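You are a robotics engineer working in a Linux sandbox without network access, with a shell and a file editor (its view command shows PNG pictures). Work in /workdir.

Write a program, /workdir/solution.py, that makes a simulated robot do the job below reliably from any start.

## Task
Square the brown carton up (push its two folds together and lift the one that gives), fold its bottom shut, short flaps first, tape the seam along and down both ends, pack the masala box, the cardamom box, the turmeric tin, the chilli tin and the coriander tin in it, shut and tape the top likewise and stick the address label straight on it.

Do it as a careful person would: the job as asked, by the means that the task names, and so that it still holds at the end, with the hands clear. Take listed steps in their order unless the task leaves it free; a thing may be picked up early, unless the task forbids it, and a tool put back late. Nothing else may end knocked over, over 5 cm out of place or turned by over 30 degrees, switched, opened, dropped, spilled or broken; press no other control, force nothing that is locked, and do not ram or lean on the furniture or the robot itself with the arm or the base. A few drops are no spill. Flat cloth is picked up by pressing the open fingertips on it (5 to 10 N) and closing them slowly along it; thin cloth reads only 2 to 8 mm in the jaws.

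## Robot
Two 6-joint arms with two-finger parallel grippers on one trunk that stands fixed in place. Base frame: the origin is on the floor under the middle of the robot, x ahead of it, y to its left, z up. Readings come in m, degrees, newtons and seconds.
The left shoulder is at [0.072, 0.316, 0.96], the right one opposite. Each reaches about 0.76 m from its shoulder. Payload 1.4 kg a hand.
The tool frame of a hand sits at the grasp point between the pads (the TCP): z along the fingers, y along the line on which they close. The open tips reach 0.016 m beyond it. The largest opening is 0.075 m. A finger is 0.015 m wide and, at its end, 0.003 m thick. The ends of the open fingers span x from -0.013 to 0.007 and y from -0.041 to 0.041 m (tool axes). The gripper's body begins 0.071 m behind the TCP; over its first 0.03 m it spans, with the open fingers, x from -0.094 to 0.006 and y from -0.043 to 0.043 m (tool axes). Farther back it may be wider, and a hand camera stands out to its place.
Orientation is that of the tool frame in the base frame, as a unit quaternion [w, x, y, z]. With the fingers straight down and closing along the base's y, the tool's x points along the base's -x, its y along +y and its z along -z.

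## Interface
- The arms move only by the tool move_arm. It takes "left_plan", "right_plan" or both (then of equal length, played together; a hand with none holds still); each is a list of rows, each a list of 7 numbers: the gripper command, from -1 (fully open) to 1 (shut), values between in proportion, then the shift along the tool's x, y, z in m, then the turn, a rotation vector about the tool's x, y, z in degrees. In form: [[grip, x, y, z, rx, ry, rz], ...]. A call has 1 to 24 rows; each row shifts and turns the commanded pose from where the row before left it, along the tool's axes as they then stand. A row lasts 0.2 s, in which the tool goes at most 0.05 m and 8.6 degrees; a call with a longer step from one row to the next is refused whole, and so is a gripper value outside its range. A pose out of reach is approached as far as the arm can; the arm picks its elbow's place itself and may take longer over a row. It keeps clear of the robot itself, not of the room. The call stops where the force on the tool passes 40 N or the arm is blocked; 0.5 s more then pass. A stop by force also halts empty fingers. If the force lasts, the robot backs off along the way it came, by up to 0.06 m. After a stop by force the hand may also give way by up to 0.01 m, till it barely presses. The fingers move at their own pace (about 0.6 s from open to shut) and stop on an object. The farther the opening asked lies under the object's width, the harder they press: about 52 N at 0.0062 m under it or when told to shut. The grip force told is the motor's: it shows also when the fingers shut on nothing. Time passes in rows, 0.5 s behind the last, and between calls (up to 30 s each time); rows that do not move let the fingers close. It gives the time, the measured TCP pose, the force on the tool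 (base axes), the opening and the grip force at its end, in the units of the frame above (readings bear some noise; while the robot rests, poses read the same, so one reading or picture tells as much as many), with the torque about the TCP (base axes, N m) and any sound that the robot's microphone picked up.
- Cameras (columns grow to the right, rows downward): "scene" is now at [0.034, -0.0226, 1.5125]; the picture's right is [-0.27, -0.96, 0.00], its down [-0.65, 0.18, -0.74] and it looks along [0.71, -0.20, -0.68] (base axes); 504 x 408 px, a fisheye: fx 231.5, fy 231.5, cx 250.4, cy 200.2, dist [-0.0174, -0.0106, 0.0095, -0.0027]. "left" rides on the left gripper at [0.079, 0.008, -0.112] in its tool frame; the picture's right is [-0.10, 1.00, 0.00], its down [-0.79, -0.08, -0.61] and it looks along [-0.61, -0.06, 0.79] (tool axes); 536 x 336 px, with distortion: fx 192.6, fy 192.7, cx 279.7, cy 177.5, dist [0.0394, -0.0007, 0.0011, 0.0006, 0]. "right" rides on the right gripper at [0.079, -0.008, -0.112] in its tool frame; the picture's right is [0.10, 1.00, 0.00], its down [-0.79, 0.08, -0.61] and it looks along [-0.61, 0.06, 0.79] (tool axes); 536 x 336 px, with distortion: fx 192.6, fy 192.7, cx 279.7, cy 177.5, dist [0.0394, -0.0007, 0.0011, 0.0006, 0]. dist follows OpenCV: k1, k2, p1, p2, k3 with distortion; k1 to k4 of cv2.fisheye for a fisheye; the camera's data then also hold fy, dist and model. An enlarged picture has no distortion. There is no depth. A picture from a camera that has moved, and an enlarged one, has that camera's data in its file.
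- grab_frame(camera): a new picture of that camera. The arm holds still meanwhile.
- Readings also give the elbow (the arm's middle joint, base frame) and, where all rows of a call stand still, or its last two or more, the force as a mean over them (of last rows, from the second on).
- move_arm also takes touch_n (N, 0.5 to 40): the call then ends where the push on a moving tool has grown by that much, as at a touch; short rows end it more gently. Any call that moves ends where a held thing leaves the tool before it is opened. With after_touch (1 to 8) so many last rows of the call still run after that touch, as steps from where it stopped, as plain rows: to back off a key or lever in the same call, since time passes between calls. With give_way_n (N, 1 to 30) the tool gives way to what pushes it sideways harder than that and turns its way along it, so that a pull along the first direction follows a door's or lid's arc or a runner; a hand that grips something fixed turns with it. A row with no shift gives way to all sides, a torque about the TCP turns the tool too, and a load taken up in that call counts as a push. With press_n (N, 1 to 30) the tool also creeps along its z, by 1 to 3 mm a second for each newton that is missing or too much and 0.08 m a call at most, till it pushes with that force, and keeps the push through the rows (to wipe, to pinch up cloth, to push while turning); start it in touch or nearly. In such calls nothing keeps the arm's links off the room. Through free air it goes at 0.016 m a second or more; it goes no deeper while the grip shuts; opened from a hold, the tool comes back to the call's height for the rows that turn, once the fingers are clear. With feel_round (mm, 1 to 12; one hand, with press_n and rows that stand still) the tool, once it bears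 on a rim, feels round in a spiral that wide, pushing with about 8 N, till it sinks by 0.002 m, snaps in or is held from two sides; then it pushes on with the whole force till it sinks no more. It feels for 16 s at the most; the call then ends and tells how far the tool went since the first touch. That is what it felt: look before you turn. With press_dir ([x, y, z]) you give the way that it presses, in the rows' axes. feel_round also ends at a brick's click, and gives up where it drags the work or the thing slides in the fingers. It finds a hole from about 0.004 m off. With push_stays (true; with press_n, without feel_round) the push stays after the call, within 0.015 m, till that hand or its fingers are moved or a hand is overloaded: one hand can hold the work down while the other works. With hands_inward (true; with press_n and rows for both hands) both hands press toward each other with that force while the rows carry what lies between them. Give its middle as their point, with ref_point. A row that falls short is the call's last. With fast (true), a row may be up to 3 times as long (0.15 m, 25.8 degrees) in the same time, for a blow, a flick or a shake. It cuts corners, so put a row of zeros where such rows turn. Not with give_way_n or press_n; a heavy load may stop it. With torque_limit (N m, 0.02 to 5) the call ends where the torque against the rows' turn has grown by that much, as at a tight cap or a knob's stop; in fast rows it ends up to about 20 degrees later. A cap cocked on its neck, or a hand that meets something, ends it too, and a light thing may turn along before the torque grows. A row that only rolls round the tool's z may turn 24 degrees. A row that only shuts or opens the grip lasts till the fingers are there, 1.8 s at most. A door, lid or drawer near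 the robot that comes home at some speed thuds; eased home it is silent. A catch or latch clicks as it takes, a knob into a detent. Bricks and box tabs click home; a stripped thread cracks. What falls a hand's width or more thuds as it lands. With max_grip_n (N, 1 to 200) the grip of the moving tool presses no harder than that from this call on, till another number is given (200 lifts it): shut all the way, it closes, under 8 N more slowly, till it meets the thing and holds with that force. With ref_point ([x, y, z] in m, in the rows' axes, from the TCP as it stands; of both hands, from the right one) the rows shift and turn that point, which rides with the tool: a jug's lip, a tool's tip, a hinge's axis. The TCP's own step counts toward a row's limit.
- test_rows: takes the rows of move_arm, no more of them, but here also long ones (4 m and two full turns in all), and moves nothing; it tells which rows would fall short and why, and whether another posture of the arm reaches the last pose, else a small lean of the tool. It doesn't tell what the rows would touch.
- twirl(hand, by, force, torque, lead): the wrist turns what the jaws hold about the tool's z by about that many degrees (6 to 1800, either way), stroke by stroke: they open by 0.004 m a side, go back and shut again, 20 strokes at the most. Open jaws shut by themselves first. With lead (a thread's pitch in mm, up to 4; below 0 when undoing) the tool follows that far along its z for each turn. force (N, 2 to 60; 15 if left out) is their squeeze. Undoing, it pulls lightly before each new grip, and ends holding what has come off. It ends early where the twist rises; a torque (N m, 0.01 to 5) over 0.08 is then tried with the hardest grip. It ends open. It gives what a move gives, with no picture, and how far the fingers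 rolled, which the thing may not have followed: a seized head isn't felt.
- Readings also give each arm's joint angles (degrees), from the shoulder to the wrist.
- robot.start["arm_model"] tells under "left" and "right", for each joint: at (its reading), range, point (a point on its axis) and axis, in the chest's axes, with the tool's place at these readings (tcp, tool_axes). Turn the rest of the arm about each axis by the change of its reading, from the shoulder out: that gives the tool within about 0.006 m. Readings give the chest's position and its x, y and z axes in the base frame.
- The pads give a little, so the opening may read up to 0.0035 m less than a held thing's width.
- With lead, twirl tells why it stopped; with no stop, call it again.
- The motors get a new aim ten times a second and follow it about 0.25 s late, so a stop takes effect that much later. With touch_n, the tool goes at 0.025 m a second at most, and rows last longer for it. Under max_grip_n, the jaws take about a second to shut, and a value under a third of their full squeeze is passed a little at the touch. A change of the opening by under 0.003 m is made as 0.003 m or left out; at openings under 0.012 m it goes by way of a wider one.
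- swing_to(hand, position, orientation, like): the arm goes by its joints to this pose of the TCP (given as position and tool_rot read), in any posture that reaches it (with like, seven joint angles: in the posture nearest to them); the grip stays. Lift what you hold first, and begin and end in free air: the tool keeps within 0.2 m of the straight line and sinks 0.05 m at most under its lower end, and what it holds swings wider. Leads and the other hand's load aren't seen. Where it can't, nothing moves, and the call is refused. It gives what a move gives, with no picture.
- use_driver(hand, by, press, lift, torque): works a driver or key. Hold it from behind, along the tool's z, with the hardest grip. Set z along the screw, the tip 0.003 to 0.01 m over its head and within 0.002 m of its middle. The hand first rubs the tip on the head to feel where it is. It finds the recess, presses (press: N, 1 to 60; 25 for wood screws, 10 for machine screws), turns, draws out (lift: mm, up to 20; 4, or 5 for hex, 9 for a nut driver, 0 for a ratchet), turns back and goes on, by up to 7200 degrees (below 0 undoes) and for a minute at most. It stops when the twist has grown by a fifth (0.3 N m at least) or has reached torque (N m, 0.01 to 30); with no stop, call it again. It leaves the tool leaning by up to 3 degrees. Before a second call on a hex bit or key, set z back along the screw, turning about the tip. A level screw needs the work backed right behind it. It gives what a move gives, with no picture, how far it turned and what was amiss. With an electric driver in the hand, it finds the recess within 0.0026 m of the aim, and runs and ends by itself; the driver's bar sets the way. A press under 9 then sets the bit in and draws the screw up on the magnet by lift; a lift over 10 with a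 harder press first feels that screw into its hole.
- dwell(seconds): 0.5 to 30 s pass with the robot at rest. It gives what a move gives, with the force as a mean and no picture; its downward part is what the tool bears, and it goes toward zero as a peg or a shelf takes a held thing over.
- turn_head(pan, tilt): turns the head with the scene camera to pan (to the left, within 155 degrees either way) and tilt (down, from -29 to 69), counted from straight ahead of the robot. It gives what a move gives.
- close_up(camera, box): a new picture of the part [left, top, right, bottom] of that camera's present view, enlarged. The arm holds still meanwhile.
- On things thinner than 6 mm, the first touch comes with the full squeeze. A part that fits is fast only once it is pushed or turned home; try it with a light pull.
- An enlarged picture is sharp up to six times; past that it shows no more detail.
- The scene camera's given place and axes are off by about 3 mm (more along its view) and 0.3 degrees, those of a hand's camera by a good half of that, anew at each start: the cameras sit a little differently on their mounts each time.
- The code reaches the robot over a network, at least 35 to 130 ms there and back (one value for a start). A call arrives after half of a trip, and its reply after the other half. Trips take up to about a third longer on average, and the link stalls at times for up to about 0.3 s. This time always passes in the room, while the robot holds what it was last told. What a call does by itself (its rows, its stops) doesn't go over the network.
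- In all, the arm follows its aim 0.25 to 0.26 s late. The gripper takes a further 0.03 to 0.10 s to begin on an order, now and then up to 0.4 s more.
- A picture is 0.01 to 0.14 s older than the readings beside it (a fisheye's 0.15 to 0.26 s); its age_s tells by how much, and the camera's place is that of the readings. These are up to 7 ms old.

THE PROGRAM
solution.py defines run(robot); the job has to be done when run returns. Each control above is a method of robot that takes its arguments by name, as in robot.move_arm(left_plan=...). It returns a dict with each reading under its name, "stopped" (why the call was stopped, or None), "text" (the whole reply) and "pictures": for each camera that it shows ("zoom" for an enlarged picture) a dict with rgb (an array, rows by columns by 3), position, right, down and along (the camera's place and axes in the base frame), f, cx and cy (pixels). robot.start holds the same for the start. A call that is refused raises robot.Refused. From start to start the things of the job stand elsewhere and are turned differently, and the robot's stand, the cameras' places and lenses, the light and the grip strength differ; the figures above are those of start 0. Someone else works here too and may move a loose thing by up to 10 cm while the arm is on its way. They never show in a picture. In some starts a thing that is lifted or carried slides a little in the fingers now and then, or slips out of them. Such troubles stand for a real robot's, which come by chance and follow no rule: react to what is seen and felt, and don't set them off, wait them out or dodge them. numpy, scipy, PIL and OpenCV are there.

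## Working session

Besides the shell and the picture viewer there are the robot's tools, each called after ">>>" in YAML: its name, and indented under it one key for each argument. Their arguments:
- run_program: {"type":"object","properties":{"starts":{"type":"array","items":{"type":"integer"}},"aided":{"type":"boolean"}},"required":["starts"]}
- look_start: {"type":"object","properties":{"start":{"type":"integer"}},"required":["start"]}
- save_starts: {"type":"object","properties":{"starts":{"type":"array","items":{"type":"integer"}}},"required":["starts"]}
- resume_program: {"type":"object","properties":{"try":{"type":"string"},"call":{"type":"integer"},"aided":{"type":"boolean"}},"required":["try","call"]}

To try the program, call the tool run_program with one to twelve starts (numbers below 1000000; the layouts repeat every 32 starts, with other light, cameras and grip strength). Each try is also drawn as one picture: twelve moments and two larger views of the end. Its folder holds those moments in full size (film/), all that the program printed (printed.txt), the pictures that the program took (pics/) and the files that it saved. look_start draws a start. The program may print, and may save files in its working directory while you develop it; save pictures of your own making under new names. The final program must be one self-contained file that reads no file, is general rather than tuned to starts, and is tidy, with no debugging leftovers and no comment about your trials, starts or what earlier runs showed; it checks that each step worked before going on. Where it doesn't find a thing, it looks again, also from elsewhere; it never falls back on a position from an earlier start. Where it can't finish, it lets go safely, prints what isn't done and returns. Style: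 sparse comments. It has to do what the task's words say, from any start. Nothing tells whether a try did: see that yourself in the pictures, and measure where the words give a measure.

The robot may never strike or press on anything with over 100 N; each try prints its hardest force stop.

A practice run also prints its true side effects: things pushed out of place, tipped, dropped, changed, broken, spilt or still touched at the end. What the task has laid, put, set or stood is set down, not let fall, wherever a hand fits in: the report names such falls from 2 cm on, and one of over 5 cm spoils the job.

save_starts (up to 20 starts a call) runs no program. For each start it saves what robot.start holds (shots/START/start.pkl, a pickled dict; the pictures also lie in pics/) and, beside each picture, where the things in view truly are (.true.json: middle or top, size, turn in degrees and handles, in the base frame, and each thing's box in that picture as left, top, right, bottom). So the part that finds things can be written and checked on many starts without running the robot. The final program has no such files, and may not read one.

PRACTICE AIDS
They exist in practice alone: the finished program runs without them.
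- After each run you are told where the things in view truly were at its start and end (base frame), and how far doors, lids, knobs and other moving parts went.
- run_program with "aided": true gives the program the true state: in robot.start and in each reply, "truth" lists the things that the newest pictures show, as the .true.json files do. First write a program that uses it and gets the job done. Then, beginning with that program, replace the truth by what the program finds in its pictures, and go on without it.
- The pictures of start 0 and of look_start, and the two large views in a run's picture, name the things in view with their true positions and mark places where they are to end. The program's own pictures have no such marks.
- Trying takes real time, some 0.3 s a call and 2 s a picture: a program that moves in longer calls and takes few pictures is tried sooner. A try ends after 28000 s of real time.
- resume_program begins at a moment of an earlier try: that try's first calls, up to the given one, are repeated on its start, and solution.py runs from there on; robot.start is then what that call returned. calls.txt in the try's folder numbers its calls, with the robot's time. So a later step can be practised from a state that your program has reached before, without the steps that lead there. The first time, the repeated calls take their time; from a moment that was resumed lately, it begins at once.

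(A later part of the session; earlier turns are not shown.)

```bash
cd /workdir/dev; cat job.py; cat dbg.py; cat truthsee.py; cat mk.sh
```

```text
LENGTH, WIDTH, HEIGHT, FLAP = 0.22, 0.15, 0.101, 0.076
ROLLER = vec(0.1425, -0.0505, 0)
GUN_AT, GUN_GRIP = vec(-0.047, -0.0178, -0.002), rot(Y, -15) @ tool(-Z, X)


class Failed(Exception):
    pass


def heading(v):
    return np.degrees(np.arctan2(v[1], v[0]))


def sincos(deg):
    return np.sin(np.radians(deg)), np.cos(np.radians(deg))


def pitched(arm, p, R, margin=5):
    """R with the fingers leant outward as far as the arm needs to reach p."""
    axis = np.cross(p - vec(0.06, 0.3 * arm.side, 0), Z)
    return next((Q for Q in (rot(axis, a) @ R for a in range(0, 70, 4)) if solve(arm, p, Q)[1] > margin), R)


class Box:
    """The standing carton: t runs along the seam to the robot's left, n across it away from the robot."""

    def __init__(self, x, y, yaw, rim):
        self.c, self.yaw = vec(x, y, rim), yaw
        self.t = rot(Z, yaw) @ X
        self.n = np.cross(self.t, Z)

    def at(self, s=0.0, w=0.0, h=0.0):
        return self.c + s * self.t + w * self.n + h * Z

    def block(self, above, around=0.0):
        high = self.c[2] + above - TABLE
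        return [(self.at(h=above - high / 2), rot(Z, self.yaw), vec(LENGTH + around, WIDTH + around, high))]

    def flap_pose(self, arm, short, angle, face=1, force=0.0):
        """The shut fingertips on the flap of that arm's side, from outside (face 1) or from inside."""
        t, n = self.t, self.n
        inward = -arm.side * (t if short else n)
        hinge = self.c - inward * (LENGTH if short else WIDTH) / 2
        if short and arm.side > 0:
            R = tool(-Z + np.interp(angle, (30, 120), (0.7, 0.45)) * inward, t)
        elif short:
            R, hinge = tool(-Z + np.interp(angle, (-30, 0, 120), (0.95, 0.75, 0.45)) * n, -n), hinge - 0.015 * n
        elif arm.side > 0:
            R, hinge = tool(-Z + 0.8 * inward - 0.7 * t, t), hinge - np.interp(angle, (0, 45), (0, 0.035)) * t
        else:
            R = tool(-Z + 0.6 * inward - 0.1 * t, t)
        s, k = sincos(angle)
        along, normal = s * inward + k * Z, face * (s * Z - k * inward)
        tip = hinge + 0.056 * along + 0.006 * normal
        if face * angle < 0:
            tip = hinge + FLAP * along - 0.02 * Z - 0.006 * face * inward
        p = tip - 0.016 * R[:, 2]
        return (*arm.loaded(p, R, (-force * normal, tip)), 1) if force else (p, R, 1)

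    def bar_pose(self, h):
        """The slanted back of the right fingers level over both short flaps."""
        R = rot(self.t, -5) @ tool(-Z - 0.79 * self.t, -self.t)
        return self.at(-0.058, -0.027, h) - R @ vec(-0.005, 0, 0.016), R, 1


def reach_flaps(b, box, arms, short, angle, face=1):
    goal = {a: box.flap_pose(a, short, angle, face) for a in arms}
    over = {a: p * vec(1, 1, 0) + (box.c[2] + 0.11) * Z for a, (p, R, _) in goal.items()}
    b.travel({a: (over[a], pitched(a, over[a], goal[a][1]), 1) for a in arms})
    b.settle(*arms, within=0.004)
    b.move({a: [goal[a]] for a in arms}, step=0.02)


def sweep(b, box, arms, short, start, end, face=1, force=0.0):
    angles = np.linspace(start, end, 2 + int(abs(end - start) / 15))[1:]
    b.move({a: [box.flap_pose(a, short, k, face, force) for k in angles] for a in arms}, step=0.016, rest=int(force > 0))


def rise(b, box, *arms):
    b.move({a: [(p := a.cp * vec(1, 1, 0) + (box.c[2] + 0.11) * Z, pitched(a, p, a.cR))] for a in arms})


def shut_flaps(b, box, spread):
    L, R = b.L, b.R
    b.blocks['carton'] = box.block(0.07, 0.1 if spread else 0.01)
    start = -60 if spread else -15
    reach_flaps(b, box, (L, R), True, start)
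    sweep(b, box, (L, R), True, start, 125, force=2); tr(b, 'now', 'brown carton')
    sweep(b, box, (L, R), True, 125, 50)
    rise(b, box, L, R)
    reach_flaps(b, box, (L,), False, start)
    b.travel({R: box.bar_pose(0.1)})
    b.move({R: [box.bar_pose(0.05)]})
    b.settle(R)
    b.move({R: [box.bar_pose(-0.004)]}, step=0.012, rest=1); tr(b, 'now', 'brown carton')
    sweep(b, box, (L,), False, start, 54, force=3); st(b, 'long'); tr(b, 'now', 'brown carton')
    b.move({R: [box.bar_pose(0.055)]}, step=0.025); tr(b, 'now', 'brown carton')
    b.move({R: [box.bar_pose(0.085), box.bar_pose(0.12)], L: [box.flap_pose(L, False, a, 1, 3) for a in (62, 80)]}, step=0.02); tr(b, 'now', 'brown carton')
    b.blocks['carton'] = box.block(0.07, 0.01)
    reach_flaps(b, box, (R,), False, start)
    sweep(b, box, (R,), False, start, 80, force=3); tr(b, 'now', 'brown carton')
    sweep(b, box, (L, R), False, 80, 93, force=3); st(b, 'shut'); tr(b, 'now', 'brown carton')
    sweep(b, box, (L, R), False, 93, 35)
    rise(b, box, L, R); tr(b, 'now', 'brown carton')
    b.blocks['carton'] = box.block(0.055, 0.01)


def gun_balls():
    s = [(x, -0.0178, 0, 0.017) for x in np.linspace(-0.14, -0.03, 6)]
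    s += [(0.037 + 0.04 * np.cos(a), 0.0085 + 0.04 * np.sin(a), z, 0.015) for a in np.linspace(0, 6, 12) for z in (-0.015, 0.015)]
    s += [(x, y, z, 0.012) for x, y in ((0.1425, -0.0505), (0.12, -0.04), (0.1, -0.03)) for z in (-0.018, 0.018)]
    return np.array(s)


def carry(arm, balls, at, grip):
    """Tells the planner of a load whose balls are given in its own frame, in which the tool is at (at, grip)."""
    arm.load = np.c_[(balls[:, :3] - at) @ grip, balls[:, 3]]


def take_gun(b, centre, yaw, at, grip):
    R, G = b.R, rot(Z, yaw)
    p = centre + G @ at
    b.travel({R: (p + 0.06 * Z, G @ grip, -1)})
    b.settle(R); save(b.frame('right'), 'gunover')
    b.go(R, p, step=0.012)
    b.go(R, grip=1, max_grip_n=200); st(b, 'gun', R); save(b.frame('right'), 'gunheld')
    b.blocks.pop('red tape gun', None)
    carry(R, gun_balls(), at, grip)
    b.go(R, p + 0.07 * Z, step=0.02)


def lay_gun(b, centre, yaw, at, grip):
    R, G = b.R, rot(Z, yaw)
    p = centre + G @ at
    b.travel({R: (p + 0.06 * Z, G @ grip)})
    b.settle(R)
    b.go(R, p - 0.002 * Z, step=0.01, rest=1); st(b, 'laid', R)
    b.go(R, grip=-1)
    R.load = np.zeros((0, 4))
    b.go(R, p + 0.07 * Z, step=0.02)
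    b.blocks['red tape gun'] = [(centre, G, vec(0.31, 0.125, 0.058))]


class Taping:
    """Steers the gun's roller in the seam's plane: s along the seam, h above the top, lean toward the robot."""

    def __init__(self, b, box):
        self.b, self.box = b, box
        self.shift = vec(0, 0, 0.005)

    def pose(self, s, h, lean, along=0.0, onto=0.0):
        t, (sin, cos) = self.box.t, sincos(lean)
        G = np.column_stack([-Z * cos - t * sin, Z * sin - t * cos, -self.box.n])
        r = self.box.at(*(self.shift + (s, 0, h)))
        p, R = r + G @ (GUN_AT - ROLLER), G @ GUN_GRIP
        return self.b.R.loaded(p, R, (along * t - onto * Z, r), (5 * Z, r + G @ (0.02 * X - ROLLER)))

    def roller(self):
        R, box = self.b.R, self.box
        r = R.p + R.R @ GUN_GRIP.T @ (ROLLER - GUN_AT) - box.c
        return vec(r @ box.t, r @ box.n, r[2]) - self.shift

    def play(self, *way, step=0.01):
        R = self.b.R
        why = self.b.move({R: [self.pose(*w) for w in way]}, step=step, turn=4, rest=1)
        r = self.roller()
        print(np.round(way[-1], 3).tolist(), (1000 * r).round(), 'F', vec(R.force @ self.box.t, R.force @ self.box.n, R.force[2]).round(), why)
        R.trim = R.trim - 0.5 * r[1] * self.box.n
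        return r


def turn_box(b, box, by):
    """Turns the carton to the left on the spot, a fingertip on each long wall."""
    def poses(a, off=0.0):
        now = Box(*box.c[:2], box.yaw + a, box.c[2])
        goal = {}
        for arm, R in ((b.L, tool(-Z - 0.6 * now.n, now.t)), (b.R, tool(-Z + 0.9 * box.n, -box.n))):
            goal[arm] = (now.at(0.075 * arm.side, (WIDTH / 2 + 0.004 + off) * arm.side, -0.04) - 0.016 * R[:, 2], R, 1)
        return goal

    b.travel(poses(0, 0.035))
    b.settle(b.L, b.R, within=0.004)
    way = [poses(a) for a in np.linspace(0, by, 7)] + [poses(by, 0.035)]
    b.move({a: [w[a] for w in way] for a in (b.L, b.R)}, step=0.018)
    b.blocks['carton'] = Box(*box.c[:2], box.yaw + by, box.c[2]).block(0.01, 0.02)


def pinch_pose(tip, ahead, pitch):
    """Jaws that close on a level sheet, their tips at tip."""
    s, c = sincos(pitch)
    R = tool(s * ahead - c * Z, np.cross(Z, ahead))
    return tip - 0.016 * R[:, 2], R

# ---- development helpers ----
from PIL import Image
import pickle, time
np.set_printoptions(precision=4, suppress=True, linewidth=200)
NPIC = [0]
def save(v, name):
    NPIC[0] += 1
    Image.fromarray(v.rgb if hasattr(v, 'rgb') else v).save('p%02d_%s.png' % (NPIC[0], name))
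    if hasattr(v, 'rgb'):
        pickle.dump(v.__dict__, open('p%02d_%s.pkl' % (NPIC[0], name), 'wb'))
def zoomat(b, p, half, name, cam='scene', view=None):
    v = view or getattr(b, 'sceneview', None) if cam == 'scene' else view
    if v is None:
        v = b.frame(cam)
        if cam == 'scene': b.sceneview = v
    u = v.project(p)
    h, w = v.rgb.shape[:2]
    u = np.clip(u, half, [w - half, h - half])
    r = b.robot.close_up(camera=cam, box=[float(u[0] - half), float(u[1] - half), float(u[0] + half), float(u[1] + half)])
    b.truth = r.get('truth')
    z = View(r['pictures']['zoom']); save(z, name); return z
def st(b, tag, *arms):
    for a in arms or (b.L, b.R):
        print(tag, a.name[0], 't', b.last['t'], 'p', a.p, 'e', (1000 * (a.p - a.cp)).round(1), turn_between(a.cR, a.R).round(1), 'F', a.force, 'gap', a.gap, a.squeeze, b.last['stopped'] or '', b.last.get('sound', '') or '')
def tr(b, *keys, truth=None):
    T = truth or b.last.get('truth') or []
    out = []
    for t in T:
        n = t['name'].replace('brown carton ', '')
        if 'now' in t and (not keys or 'now' in keys):
            out.append('%s=%.0f' % (''.join(w[0] for w in n.split()), t['now']))
        elif any(k == t['name'] for k in keys):
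            out.append('%s %s yaw %s tilt %s' % (n, t.get('centre', t.get('top')), t.get('yaw'), t.get('tilt')))
    print('   truth:', '; '.join(sorted(out)))
def thing(b, name):
    for t in b.last.get('truth') or []:
        if t['name'] == name: return t
_take = Body.take
_KNOWN = ('stopped', 'text', 't', 'truth', 'pictures', 'chest', 'head pan', '_position', '_tool_rot', '_contact_force', '_mean force', '_wrist_torque', '_finger_gap', '_gripper_force', '_joint angles', '_elbow', 'joints allow')
NCALL = [0]
def _logtake(self, r):
    for k in r:
        if k != 't' and not any(s in k for s in _KNOWN if s != 't'):
            print('   [t=%s] %s: %s' % (r.get('t'), k, r[k]))
    if r.get('stopped'): print('   [t=%s] STOP %s' % (r.get('t'), r['stopped']))
    return _take(self, r)
Body.take = _logtake
_KNOWN += ('stops so far',)
def peek(b, p, half=70, name='look', *more):
    zoomat(b, np.array(p), half, name)
    if b.truth:
        b.last['truth'] = b.truth
        tr(b, 'now', 'brown carton', *more)
import glob, copy
STATES = {}
_move = Body.move
def _key(b): return (round(b.last['t'], 2), tuple(b.L.p), tuple(b.R.p))
def _logmove(self, *a, **k):
    r = _move(self, *a, **k)
    STATES[_key(self)] = copy.deepcopy(([(x.cp, x.cR, x.sent, x.trim, x.twist, x.grip) for x in (self.L, self.R)], getattr(self, 'memo', {})))
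    pickle.dump(STATES, open('state.pkl', 'wb'))
    return r
Body.move = _logmove
_init = Body.__init__
def _restore(self, robot):
    _init(self, robot); self.memo = {}
    if self.last['t'] > 0.5:
        me = _key(self); best = (1e9, None, None)
        for f in sorted(glob.glob('/workdir/runs/*/state.pkl'))[::-1][:60]:
            for k, v in pickle.load(open(f, 'rb')).items():
                d = abs(k[0] - me[0]) * 0.002 + np.abs(np.array(k[1:]) - np.array(me[1:])).sum()
                if d < best[0] - 1e-9: best = (d, f, v)
        if best[0] < 0.01:
            arms, self.memo = best[2]
            for x, s in zip((self.L, self.R), arms): x.cp, x.cR, x.sent, x.trim, x.twist, x.grip = s
            return print('restored from', best[1], round(best[0], 4), me[0])
        print('no saved state')
Body.__init__ = _restore

_route = Body.route
def _logroute(self, arm, goal, gap, **k):
    way = _route(self, arm, goal, gap, **k)
    Q = np.vstack([np.linspace(a, b, 2 + int(np.abs(b - a).max() / 0.07)) for a, b in zip(way, way[1:])])
    r = self.room(arm, Q, gap)
    if r.min() < min(r[0], r[-1], 0.015) - 0.006: print('   TIGHT route', arm.name, r[[0, r.argmin(), -1]].round(3))
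    return way
Body.route = _logroute
def true_box(b, up):
    peek(b, vec(0.44, 0.02, 0.85), 110)
    w = thing(b, 'brown carton'); d = rot(Z, w['yaw'] + (-90 if up else 90)) @ X
    c = np.array(w['centre']) + 0.0765 * d
    n = d if d @ vec(0.47, 0.88, 0) > 0 else -d
    box = Box(c[0], c[1], heading(np.cross(Z, n)), 0.841 if up else 0.917); print('box', box.c, round(box.yaw))
    return box
def truthblocks(b, *skip):
    T = {t['name']: t for t in b.last.get('truth') or []}
    for name, size in (('masala box', (0.085, 0.048, 0.036)), ('cardamom box', (0.085, 0.048, 0.036)), ('turmeric tin', (0.054, 0.054, 0.041)), ('chilli tin', (0.054, 0.054, 0.041)),
                       ('coriander tin', (0.054, 0.054, 0.041)), ('red tape gun', (0.31, 0.125, 0.058)), ('label feeder', (0.12, 0.118, 0.075))):
        if name in T and name not in skip: b.blocks[name] = [(np.array(T[name]['centre']), rot(Z, T[name]['yaw']), np.array(size))]
    b.blocks['card'] = [(vec(0.8, 0, 0.87), np.eye(3), vec(0.14, 0.5, 0.26))]
def gunerr(b):
    g = thing(b, 'red tape gun'); R = b.R
    if not g: return print('   gun unseen')
    G = R.R @ GUN_GRIP.T; o = R.p - G @ GUN_AT
    c, h = np.array(g['centre']), np.array(g['handles'][0])
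    h0 = o + G @ vec(-0.0927, -0.0178, 0)
    print('   gun err centre', (1000 * (c - o)).round(), 'handle', (1000 * (h - h0)).round(), 'tilt', g['tilt'], g['yaw'], g['foot_top_z'])
    return (c - o) + ((c - o) - (h - h0)) * 1.1
def look_from(b, arm, eye, target, name):
    cam = vec(0.079, 0.008 * arm.side, -0.112); ax = unit(vec(-0.61, -0.06 * arm.side, 0.79)); best = (-1e9,)
    for off in (0, 15, -15, 25):
        for roll in range(0, 360, 15):
            d = unit(target - eye); R = rot(d, roll) @ Rot.align_vectors([d], [rot(Y, off) @ ax])[0].as_matrix(); p = eye - R @ cam
            q, m = solve(arm, p, R)
            if m > 3: best = max(best, (min(b.room(arm, q, arm.gap)[0], 0.04) - abs(off) * 1e-4, p, R), key=lambda k: k[0])
    if best[0] < 0.005: return print('no view', name, best[0])
    b.travel({arm: best[1:]}); v = b.frame(arm.name); zoomat(b, target, 90, name, cam=arm.name, view=v)
#!/bin/bash
cd /workdir/dev; cat base.py dbg.py "$@" > /workdir/solution.py; python3 -m py_compile /workdir/solution.py
```

```bash
cd /workdir/dev; for f in sq.py e10.py boxlib.py e20.py e22.py e24.py; do echo "#### $f"; cat $f; done
```

```text
#### sq.py
def ang(b):
    w = thing(b, 'brown carton left wall') or thing(b, 'brown carton right wall')
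    if w: return w['now']
    w = thing(b, 'brown carton back wall'); return 180 - w['now'] if w else -1
def trial(b, tl, trr, hl=0.0, hr=0.0, lift=0.02, dn=8, x=0.415, y=0.085):
    L, R = b.L, b.R
    RL = rot(X, -tl) @ rot(Y, -5) @ down(); RR = rot(X, trr) @ rot(Y, -5) @ down()
    l = vec(x, y + 0.11, 0.74) - 0.016 * RL[:, 2]; r = vec(x, y - 0.26, 0.74) - 0.016 * RR[:, 2]
    b.move({L: [(l + 0.02 * Z + 0.018 * Y, RL, 1)], R: [(r + 0.02 * Z - 0.018 * Y, RR, 1)]})
    b.settle(L, R)
    b.move({L: [L.loaded(l + 0.018 * Y, RL, (-4 * Z, l))], R: [R.loaded(r - 0.018 * Y, RR, (-4 * Z, r))]}, step=0.006, rest=1)
    l[2], r[2] = L.p[2] + hl, R.p[2] + hr
    z0 = L.p[2], R.p[2]
    for k in range(2 if hl or hr else 0):
        b.move({L: [(l + 0.018 * Y, RL)], R: [(r - 0.018 * Y, RR)]}, step=0.004, rest=1)
        for a, g in ((L, l), (R, r)): a.trim = a.trim + (g[2] - a.p[2]) * Z
    def hold(F): return [L.loaded(l, RL, (-F * Y - (0 if hl else dn) * Z, l + 0.016 * RL[:, 2]))]
    def push(F, up): return [R.loaded(r + up * Z, RR, (F * Y, r + 0.016 * RR[:, 2]))]
    b.move({R: push(5, 0), L: hold(5)}, step=0.005, turn=2, rest=1)
    z1 = L.p[2], R.p[2]; r[1] = R.p[1]; l[1] = L.p[1]
    for F in (8, 11, 14, 17, 20, 23, 26):
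        why = b.move({R: push(F, lift), L: hold(F)}, step=0.006, turn=2, rest=1)
        if ang(b) > 4 or why: break
    w = thing(b, 'brown carton')
    print('RES L', tl, hl, 'R', trr, hr, 'lift', lift, 'dn', dn, '->', F, ang(b), 'dz', (1000 * (np.array(z1) - z0)).round(1), round(1000 * (L.p[2] - z0[0]), 1), 'FR', R.force[1:], 'FL', L.force[1:], w and (w['foot_top_z'], w['centre'][:2], w['yaw']), bool(why))
    b.move({R: push(3, lift), L: hold(3)}, step=0.01, turn=4)
    b.move({R: [(r + 0.003 * Z - 0.012 * Y, RR)], L: [(l + 0.012 * Y + 0.003 * Z, RL)]}, step=0.01, turn=4)
    if ang(b) > 2.05: print('  stays', ang(b))
#### e10.py
def run(robot):
    b = Body(robot); L, R = b.L, b.R
    b.head(0, 58)
    x = 0.405
    RL = rot(X, -40) @ rot(Y, -5) @ down(); RR = rot(X, 8) @ rot(Y, -5) @ down()
    l = vec(x, 0.212, 0.751)
    b.move({L: [(l + 0.1 * Z, RL, 1), (l + 0.024 * Z,)], R: [(vec(x, -0.199, 0.86), RR, 1), (vec(x, -0.199, 0.775),)]})
    b.move({L: [(l,)], R: [(vec(x, -0.199, 0.757),)]}, step=0.005)
    b.go(R, R.cp + 0.02 * Y, step=0.008); tr(b, 'now', 'brown carton')
    def ang():
        w = thing(b, 'brown carton left wall') or thing(b, 'brown carton right wall')
        return w and w['now']
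    def hold(F): return [L.loaded(l, RL, -F * Y - (8 + 0.3 * F) * Z)]
    tip = R.cp.copy()
    b.move({R: [R.loaded(tip, RR, 8 * Y)], L: hold(8)}, step=0.005, turn=2)
    tip[1] = R.p[1]
    for F in (12, 18, 22, 26, 30):
        b.move({R: [R.loaded(tip + 0.025 * Z, RR, F * Y)], L: hold(F)}, step=0.005, turn=2, rest=1)
        print(F, 'R', R.p[1:], R.force[1:], 'L', L.p[1:], L.force[1:], ang(), thing(b, 'brown carton')['foot_top_z'])
        if ang() > 5: break
    def fold(th):
        a = np.radians(th); return tip + vec(0, 0.15 * (1 - np.cos(a)), 0.15 * np.sin(a) - 0.005)
    for th in (25, 45, 70, 85):
        b.move({R: [R.loaded(fold(th), RR, 5 * Y)], L: hold(5)}, step=0.008, turn=3, rest=1)
        print(th, 'R', R.p[1:], R.force[1:], 'L', L.p[1:], L.force[1:], ang(), thing(b, 'brown carton')['foot_top_z'])
    b.move({R: [(fold(60), RR), (fold(40),), (fold(20) - 0.02 * Y,)], L: hold(2)}, step=0.01); tr(b, 'now', 'brown carton')
    zoomat(b, vec(0.4, 0.05, 0.8), 70, 'free'); tr(b, 'now', 'brown carton', truth=b.truth)
    c = thing(b, 'brown carton')['centre']; th0 = ang()
    B = vec(x, c[1] - 0.11, 0.7435)
    RF = rot(X, 15) @ rot(Y, -10) @ down()
    def corner(th):
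        a = np.radians(th); return B + vec(0, -0.15 * np.cos(a) - 0.002, 0.15 * np.sin(a) + 0.003)
    def hook(th, dz=0.0):
        return corner(th) - 0.0045 * RF[:, 2] + 0.02 * RF[:, 1] + dz * Z
    b.move({R: [(R.cp + 0.08 * Z,), (hook(th0, 0.03) - 0.01 * Y, RF, opening(0.04)), (hook(th0) - 0.01 * Y,)]}, step=0.015)
    for th in (45, 65, 85):
        b.move({R: [R.loaded(hook(th), RF, 3 * Y - (th - 45) / 8 * Z)], L: hold(3)}, step=0.008, turn=3, rest=1)
        print(th, 'R', R.p[1:], R.force[1:], 'L', L.p[1:], L.force[1:], ang(), thing(b, 'brown carton')['centre'])
    b.move({L: [(l + vec(0, 0.04, 0.04), RL), (l + vec(0, 0.12, 0.18),)]}); tr(b, 'now', 'brown carton')
    for th in (105, 125, 145):
        b.move({R: [R.loaded(hook(th), RF, 2 * Y - 5 * Z)]}, step=0.008, turn=3, rest=1)
        zoomat(b, vec(0.4, 0.1, 0.8), 70, 'over'); b.last['truth'] = b.truth
        print(th, 'R', R.p[1:], R.force[1:], ang(), thing(b, 'brown carton')['centre'])
    b.move({R: [(hook(120), RF), (hook(95, 0.005),), (hook(75, 0.01),), (hook(75, 0.06) - 0.15 * Y,)]}, step=0.01)
    zoomat(b, vec(0.4, 0.05, 0.8), 70, 'free'); tr(b, 'now', 'brown carton', truth=b.truth)
#### boxlib.py
def frame(b, sign=1):
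    w = thing(b, 'brown carton')
    d = rot(Z, w['yaw'] + 90 * sign) @ X
    c = np.array(w['centre']) + 0.075 * d
    c[2] = 0
    n = d if d @ vec(0.6, 0.8, 0) > 0 else -d
    return c, np.cross(Z, n), n
def standup(b, arm, edge, d, half, c, far, height=0.177):
    """edge: middle of the upper flap's free edge; d: from it into the tube; far: where the held wall faces at the end."""
    def hold(d, pitch):
        F = np.column_stack([d, np.cross(Z, d), Z]) @ rot(Y, pitch)
        z = F @ rot(Z, -35 * arm.side) @ X
        return tool(z, arm.side * np.cross(F @ Z, z))
    R0 = hold(d, 22); g = edge + 0.014 * d
    b.travel({arm: (g - 0.06 * R0[:, 2] + 0.012 * Z, R0, opening(0.05))}); b.settle(arm)
    b.go(arm, g, step=0.012); b.go(arm, grip=1); st(b, 'flap', arm)
    e = c + half * far + (TABLE + height - 0.014) * Z
    a0, a1 = (np.degrees(np.arctan2(v[1], v[0])) for v in (d, far))
    top = max(g[2] + 0.09, e[2] + 0.07)
    way = [(g + (e - g) * s * vec(1, 1, 0) + (z - g[2]) * Z, hold(rot(Z, a0 + (a1 - a0) * s) @ X, p)) for s, z, p in
           ((0.05, g[2] + 0.05, 30), (0.25, top, 45), (0.6, top, 65), (1, e[2] + 0.045, 88))]
    for w in way:
        b.move({arm: [w]}, step=0.015, turn=4); tr(b, 'now', 'brown carton')
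    b.go(arm, e - 0.002 * Z, step=0.008); st(b, 'set', arm)
    b.go(arm, grip=opening(0.04)); b.go(arm, arm.cp - 0.06 * arm.cR[:, 2])
def truthblocks(b, *skip):
    """Obstacles from the truth."""
    T = {t['name']: t for t in b.last.get('truth') or []}
    for name, size in (('masala box', (0.085, 0.048, 0.036)), ('cardamom box', (0.085, 0.048, 0.036)), ('turmeric tin', (0.054, 0.054, 0.041)), ('chilli tin', (0.054, 0.054, 0.041)),
                       ('coriander tin', (0.054, 0.054, 0.041)), ('red tape gun', (0.31, 0.125, 0.058)), ('label feeder', (0.12, 0.118, 0.075))):
        if name in T and name not in skip: b.blocks[name] = [(np.array(T[name]['centre']), rot(Z, T[name]['yaw']), np.array(size))]
    b.blocks['card'] = [(vec(0.8, 0, 0.87), np.eye(3), vec(0.14, 0.5, 0.26))]
def boxblock(b, c, t, size):
    b.blocks['carton'] = [(c * vec(1, 1, 0) + (TABLE + size[2] / 2) * Z, np.column_stack([t, np.cross(Z, t), Z]), np.array(size))]
#### e20.py
def run(robot):
    b = Body(robot); L, R = b.L, b.R
    b.move({a: [(a.p + vec(0, a.side * 0.06, 0.05),)] for a in (L, R)}); b.travel({R: (vec(0.33, -0.3, 0.97), down())})
    peek(b, (0.38, 0.02, 0.9)); c, t, n = frame(b)
    def grip(c, n, dz=0):
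        t = np.cross(Z, n); z = unit(-Z - 0.6 * t)
        return c + 0.075 * n + vec(0, 0, 0.975 + dz), tool(z, t)
    p, Rg = grip(c, n)
    b.travel({L: (p - 0.06 * Rg[:, 2], Rg, -0.3)})
    b.go(L, p, step=0.01); b.go(L, grip=1)
    C = vec(0.45, 0.03, 0)
    way = [grip(c + (C - c) * s, rot(Z, 1 + 62 * s) @ X, 0.015) for s in np.linspace(0, 1, 8)]
    b.move({L: way + [grip(C, rot(Z, 63) @ X, -0.002)]}, step=0.012, turn=5)
    b.go(L, grip=-0.3); b.go(L, L.cp - 0.06 * L.cR[:, 2])
    peek(b, (0.43, 0.02, 0.9)); c, t, n = frame(b); print(c, t, n)
    def tip(arm, a, r=0.057):
        d = -arm.side * n; h = c - 0.075 * d + 0.917 * Z
        Rt = tool(-Z + 0.7 * d - (0.55 if arm is L else 0.1) * t, t)
        a = np.radians(a)
        return h + r * (np.sin(a) * d + np.cos(a) * Z) + 0.006 * (np.sin(a) * Z - np.cos(a) * d) - 0.014 * Rt[:, 2], Rt, 1
    b.travel({a: (tip(a, -25)[0] + 0.03 * Z, tip(a, -25)[1], 1) for a in (L, R)})
    b.move({k: [tip(k, a) for a in np.linspace(-25, 97, 10)] for k in (L, R)}, step=0.012, rest=2); tr(b, 'now')
    b.move({k: [tip(k, a) for a in np.linspace(97, -10, 6)] for k in (L, R)}, step=0.015)
    b.travel({R: (vec(0.33, -0.3, 0.95), down())})
    gc, G = vec(0.438, -0.281, 0.769), rot(Z, 2)
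    h = gc + G @ vec(-0.085, -0.0178, -0.003); Rg = down(2)
    b.move({R: [(h + vec(0, 0, 0.1), Rg, -1), (h + 0.05 * Z,)]}); b.settle(R); b.go(R, h, step=0.01); b.go(R, grip=1)
    b.go(R, R.cp + 0.08 * Z, step=0.02)
    b.move({R: [(vec(0.3, -0.14, 0.85), down(-40)), (vec(0.3, -0.14, 0.8),)]}, step=0.02); b.settle(R); b.go(R, vec(0.3, -0.14, 0.766), step=0.01)
    b.go(R, grip=-1); b.go(R, R.cp + 0.1 * Z)
    g = thing(b, 'red tape gun'); print(g)
    gc = np.array(g['centre']); G = rot(Z, g['yaw'])
    h = gc + G @ GP
    b.travel({R: (h + 0.1 * Z, G @ GR, -1)}); b.go(R, h + 0.05 * Z, step=0.015); b.settle(R)
    b.go(R, h, step=0.01); b.go(R, grip=1)
    b.go(R, R.cp + 0.12 * Z - 0.03 * Y, step=0.02)
    peek(b, (0.43, 0.02, 0.9)); c, t, n = frame(b)
    top = c + 0.919 * Z
    T = Tape(b, top.copy(), t); play = T.play
    RL = tool(-Z - 0.6 * t, t); pl = top + 0.06 * t - 0.014 * RL[:, 2]
    b.travel({R: gpose(top - 0.16 * t - 0.05 * Z - 0.12 * n, t, 0), L: (pl + 0.08 * Z, RL, opening(0.06))}); b.settle(L)
    b.move({L: [L.loaded(pl + 0.004 * Z, RL, (-14 * Z, pl))]}, step=0.01, rest=2); st(b, 'pin', L)
    play((-0.15, -0.05, 0, 0, 0), step=0.015); b.settle(R, pose=T.pose(-0.15, -0.05, 0)); T.side = 0
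    peek(b, top - 0.1 * t + 0.1 * Z, 70); e = gunerr(b)
    b.memo.update(c=c, t=t, n=n, top=top - e)
    b.go(R)
#### e22.py
def run(robot):
    b = Body(robot); L, R = b.L, b.R
    peek(b, (0.43, 0.0, 0.85), 70, 'parked', 'red tape gun'); c, t, n = frame(b); print(c, t, n)
    def hands(P, n, a, F, off=0.0):
        Rl = tool(rot(n, a - 82) @ -Z - n, -n)
        Rr = tool(rot(n, a - 58) @ -Z + n, n) @ rot(Z, -90)
        tl, tr_ = P + (0.0765 + off) * n, P - (0.0765 + off) * n
        pl, pr = tl - Rl @ vec(0.005, 0, 0.016), tr_ - Rr @ vec(0, 0, 0.017)
        return {L: (*L.loaded(pl, Rl, (-F * n, tl)), opening(0.055)), R: (*R.loaded(pr, Rr, (F * n, tr_)), 1)}
    def show(tag):
        w = thing(b, 'brown carton'); print(tag, b.last['t'], w and (w['centre'], w['yaw'], w['tilt'], w['foot_top_z']), L.force, R.force)
    P = c + 0.868 * Z; truthblocks(b); boxblock(b, c, t, (0.225, 0.155, 0.18))
    b.travel(hands(P, n, 0, 0, 0.04))
    b.move({a: [w] for a, w in hands(P, n, 0, 0, 0.02).items()}, step=0.02); b.settle(L, R)
    b.move({a: [w] for a, w in hands(P, n, 0, 11).items()}, step=0.006, turn=2, rest=1); show('pinch')
    n0 = np.degrees(np.arctan2(n[1], n[0])); n1 = rot(Z, 78) @ X; f = np.cross(n1, Z)
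    pivot = vec(0.325, 0.035, TABLE)
    def rolled(a): return pivot + rot(n1, a) @ (0.127 * Z - 0.112 * f)
    way = [hands(c + (rolled(55) - c) * s * vec(1, 1, 0) + z * Z, rot(Z, n0 + (78 - n0) * s) @ X, 60 * s, 12) for s, z in ((0, 0.91), (0.25, 0.925), (0.5, 0.935), (0.75, 0.935), (1, 0.925))]
    way += [hands(rolled(a), n1, a, 12) for a in (60, 70, 80, 90)]
    for w in way:
        b.move({a: [w[a]] for a in (L, R)}, step=0.012, turn=4); show('roll')
    b.move({a: [w, (w[0] + 0.02 * a.side * n1,)] for a, w in hands(rolled(90), n1, 85, 0, 0.025).items()}, step=0.012)
    boxblock(b, rolled(90) - 0.037 * f, f, (0.18, 0.155, 0.225))
    peek(b, P, 70, 'free')
    b.travel({L: (vec(0.33, 0.33, 0.98), down(), 1)})
    f = thing(b, 'brown carton left top flap'); print(f)
    d = unit(np.array(f['pivot']) - f['handles'][0]); edge = np.array(f['pivot']) - 0.076 * d; d = unit(d * vec(1, 1, 0))
    standup(b, R, edge, d, 0.11, vec(0.44, 0.02, 0), rot(Z, -28) @ X)
    boxblock(b, vec(0.44, 0.02, 0), rot(Z, 152) @ X, (0.225, 0.155, 0.18))
    b.travel({R: (vec(0.33, -0.3, 0.98), down(), 1)})
    peek(b, P, 70, 'up'); b.go(R)
#### e24.py
def run(robot):
    b = Body(robot); L, R = b.L, b.R
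    P = vec(0.44, 0.02, 0.85); rim = 0.841
    peek(b, P, 110); truthblocks(b); c, t, n = upframe(b); print(c, t); boxblock(b, c, t, (0.225, 0.155, 0.18))
    goods = {x['name']: x for x in b.last['truth'] if x['name'].endswith(('tin', 'box'))}; print(goods)
    for short in (0, 1):
        reach_flaps(b, (L, R), c, t, rim, short, 22, -1)
        sweep(b, (L, R), c, t, rim, short, (22, -88), -1, rest=1); st(b, 'spread'); tr(b, 'now', 'brown carton')
        sweep(b, (L, R), c, t, rim, short, (-88, -20), -1)
        b.move({k: [(k.cp + 0.04 * Z,)] for k in (L, R)}); tr(b, 'now', 'brown carton')
    boxblock(b, c, t, (0.33, 0.26, 0.165))
    b.travel({R: (vec(0.33, -0.33, 0.98), down(), 1)})
    b.travel({L: (vec(0.33, 0.33, 0.98), down(), -1)})
    peek(b, P, 70); c, t, n = upframe(b)
    b.memo.update(goods=goods); b.go(L)
    for name, s, nn, pitch in (('masala box', -0.058, -0.034, 22), ('cardamom box', -0.058, 0.034, 22), ('turmeric tin', 0.075, -0.034, 3), ('chilli tin', 0.075, 0.034, 3)):
        g = goods[name]; p = np.array(g['centre'])
        out = np.degrees(np.arctan2(p[1] - 0.3, p[0] - 0.06))
        yaw = out + (wrap(g['yaw'] - out, 180) if 'box' in name else 0)
        Rg = rot(Z, yaw) @ rot(Y, -pitch) @ down(); p[2] = 0.768
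        print(name, yaw, solve(L, p, Rg)[1], solve(L, p + 0.05 * Z, Rg)[1])
        b.travel({L: (p + 0.05 * Z, Rg, -1)}); b.settle(L); save(b.frame('left'), 'over')
        b.go(L, p, step=0.012); b.go(L, grip=1, max_grip_n=25); st(b, name, L); del b.blocks[name]
        L.load = np.array([[x, 0, 0.008, 0.028] for x in (-0.02, 0.02)])
        b.go(L, p + 0.05 * Z, step=0.02)
        Rp = rot(t, -6 * np.sign(nn)) @ rot(Z, np.degrees(np.arctan2(-t[1], -t[0]))) @ rot(Y, -pitch) @ down()
        q = c + s * t + nn * n + 0.777 * Z
        b.travel({L: (q + 0.175 * Z + 0.01 * t, rot(n, -max(0, 14 - pitch) - 6) @ Rp)}); b.go(L, q + 0.11 * Z, Rp, step=0.02); b.settle(L); save(b.frame('left'), 'in')
        b.go(L, q + 0.015 * Z, step=0.015); st(b, 'low', L); b.go(L, q, step=0.006, rest=1); st(b, 'set', L); tr(b, name, 'brown carton', 'now')
        b.go(L, grip=opening(L.gap + 0.012)); L.load = np.zeros((0, 4))
        b.move({L: [(q + 0.11 * Z,), (q + 0.175 * Z + 0.01 * t, rot(n, -max(0, 14 - pitch) - 6) @ Rp)]}, step=0.025); tr(b, name, 'brown carton', 'now')
    b.travel({L: (vec(0.33, 0.33, 0.98), down(), -1)}); peek(b, P, 60); b.go(L)
```

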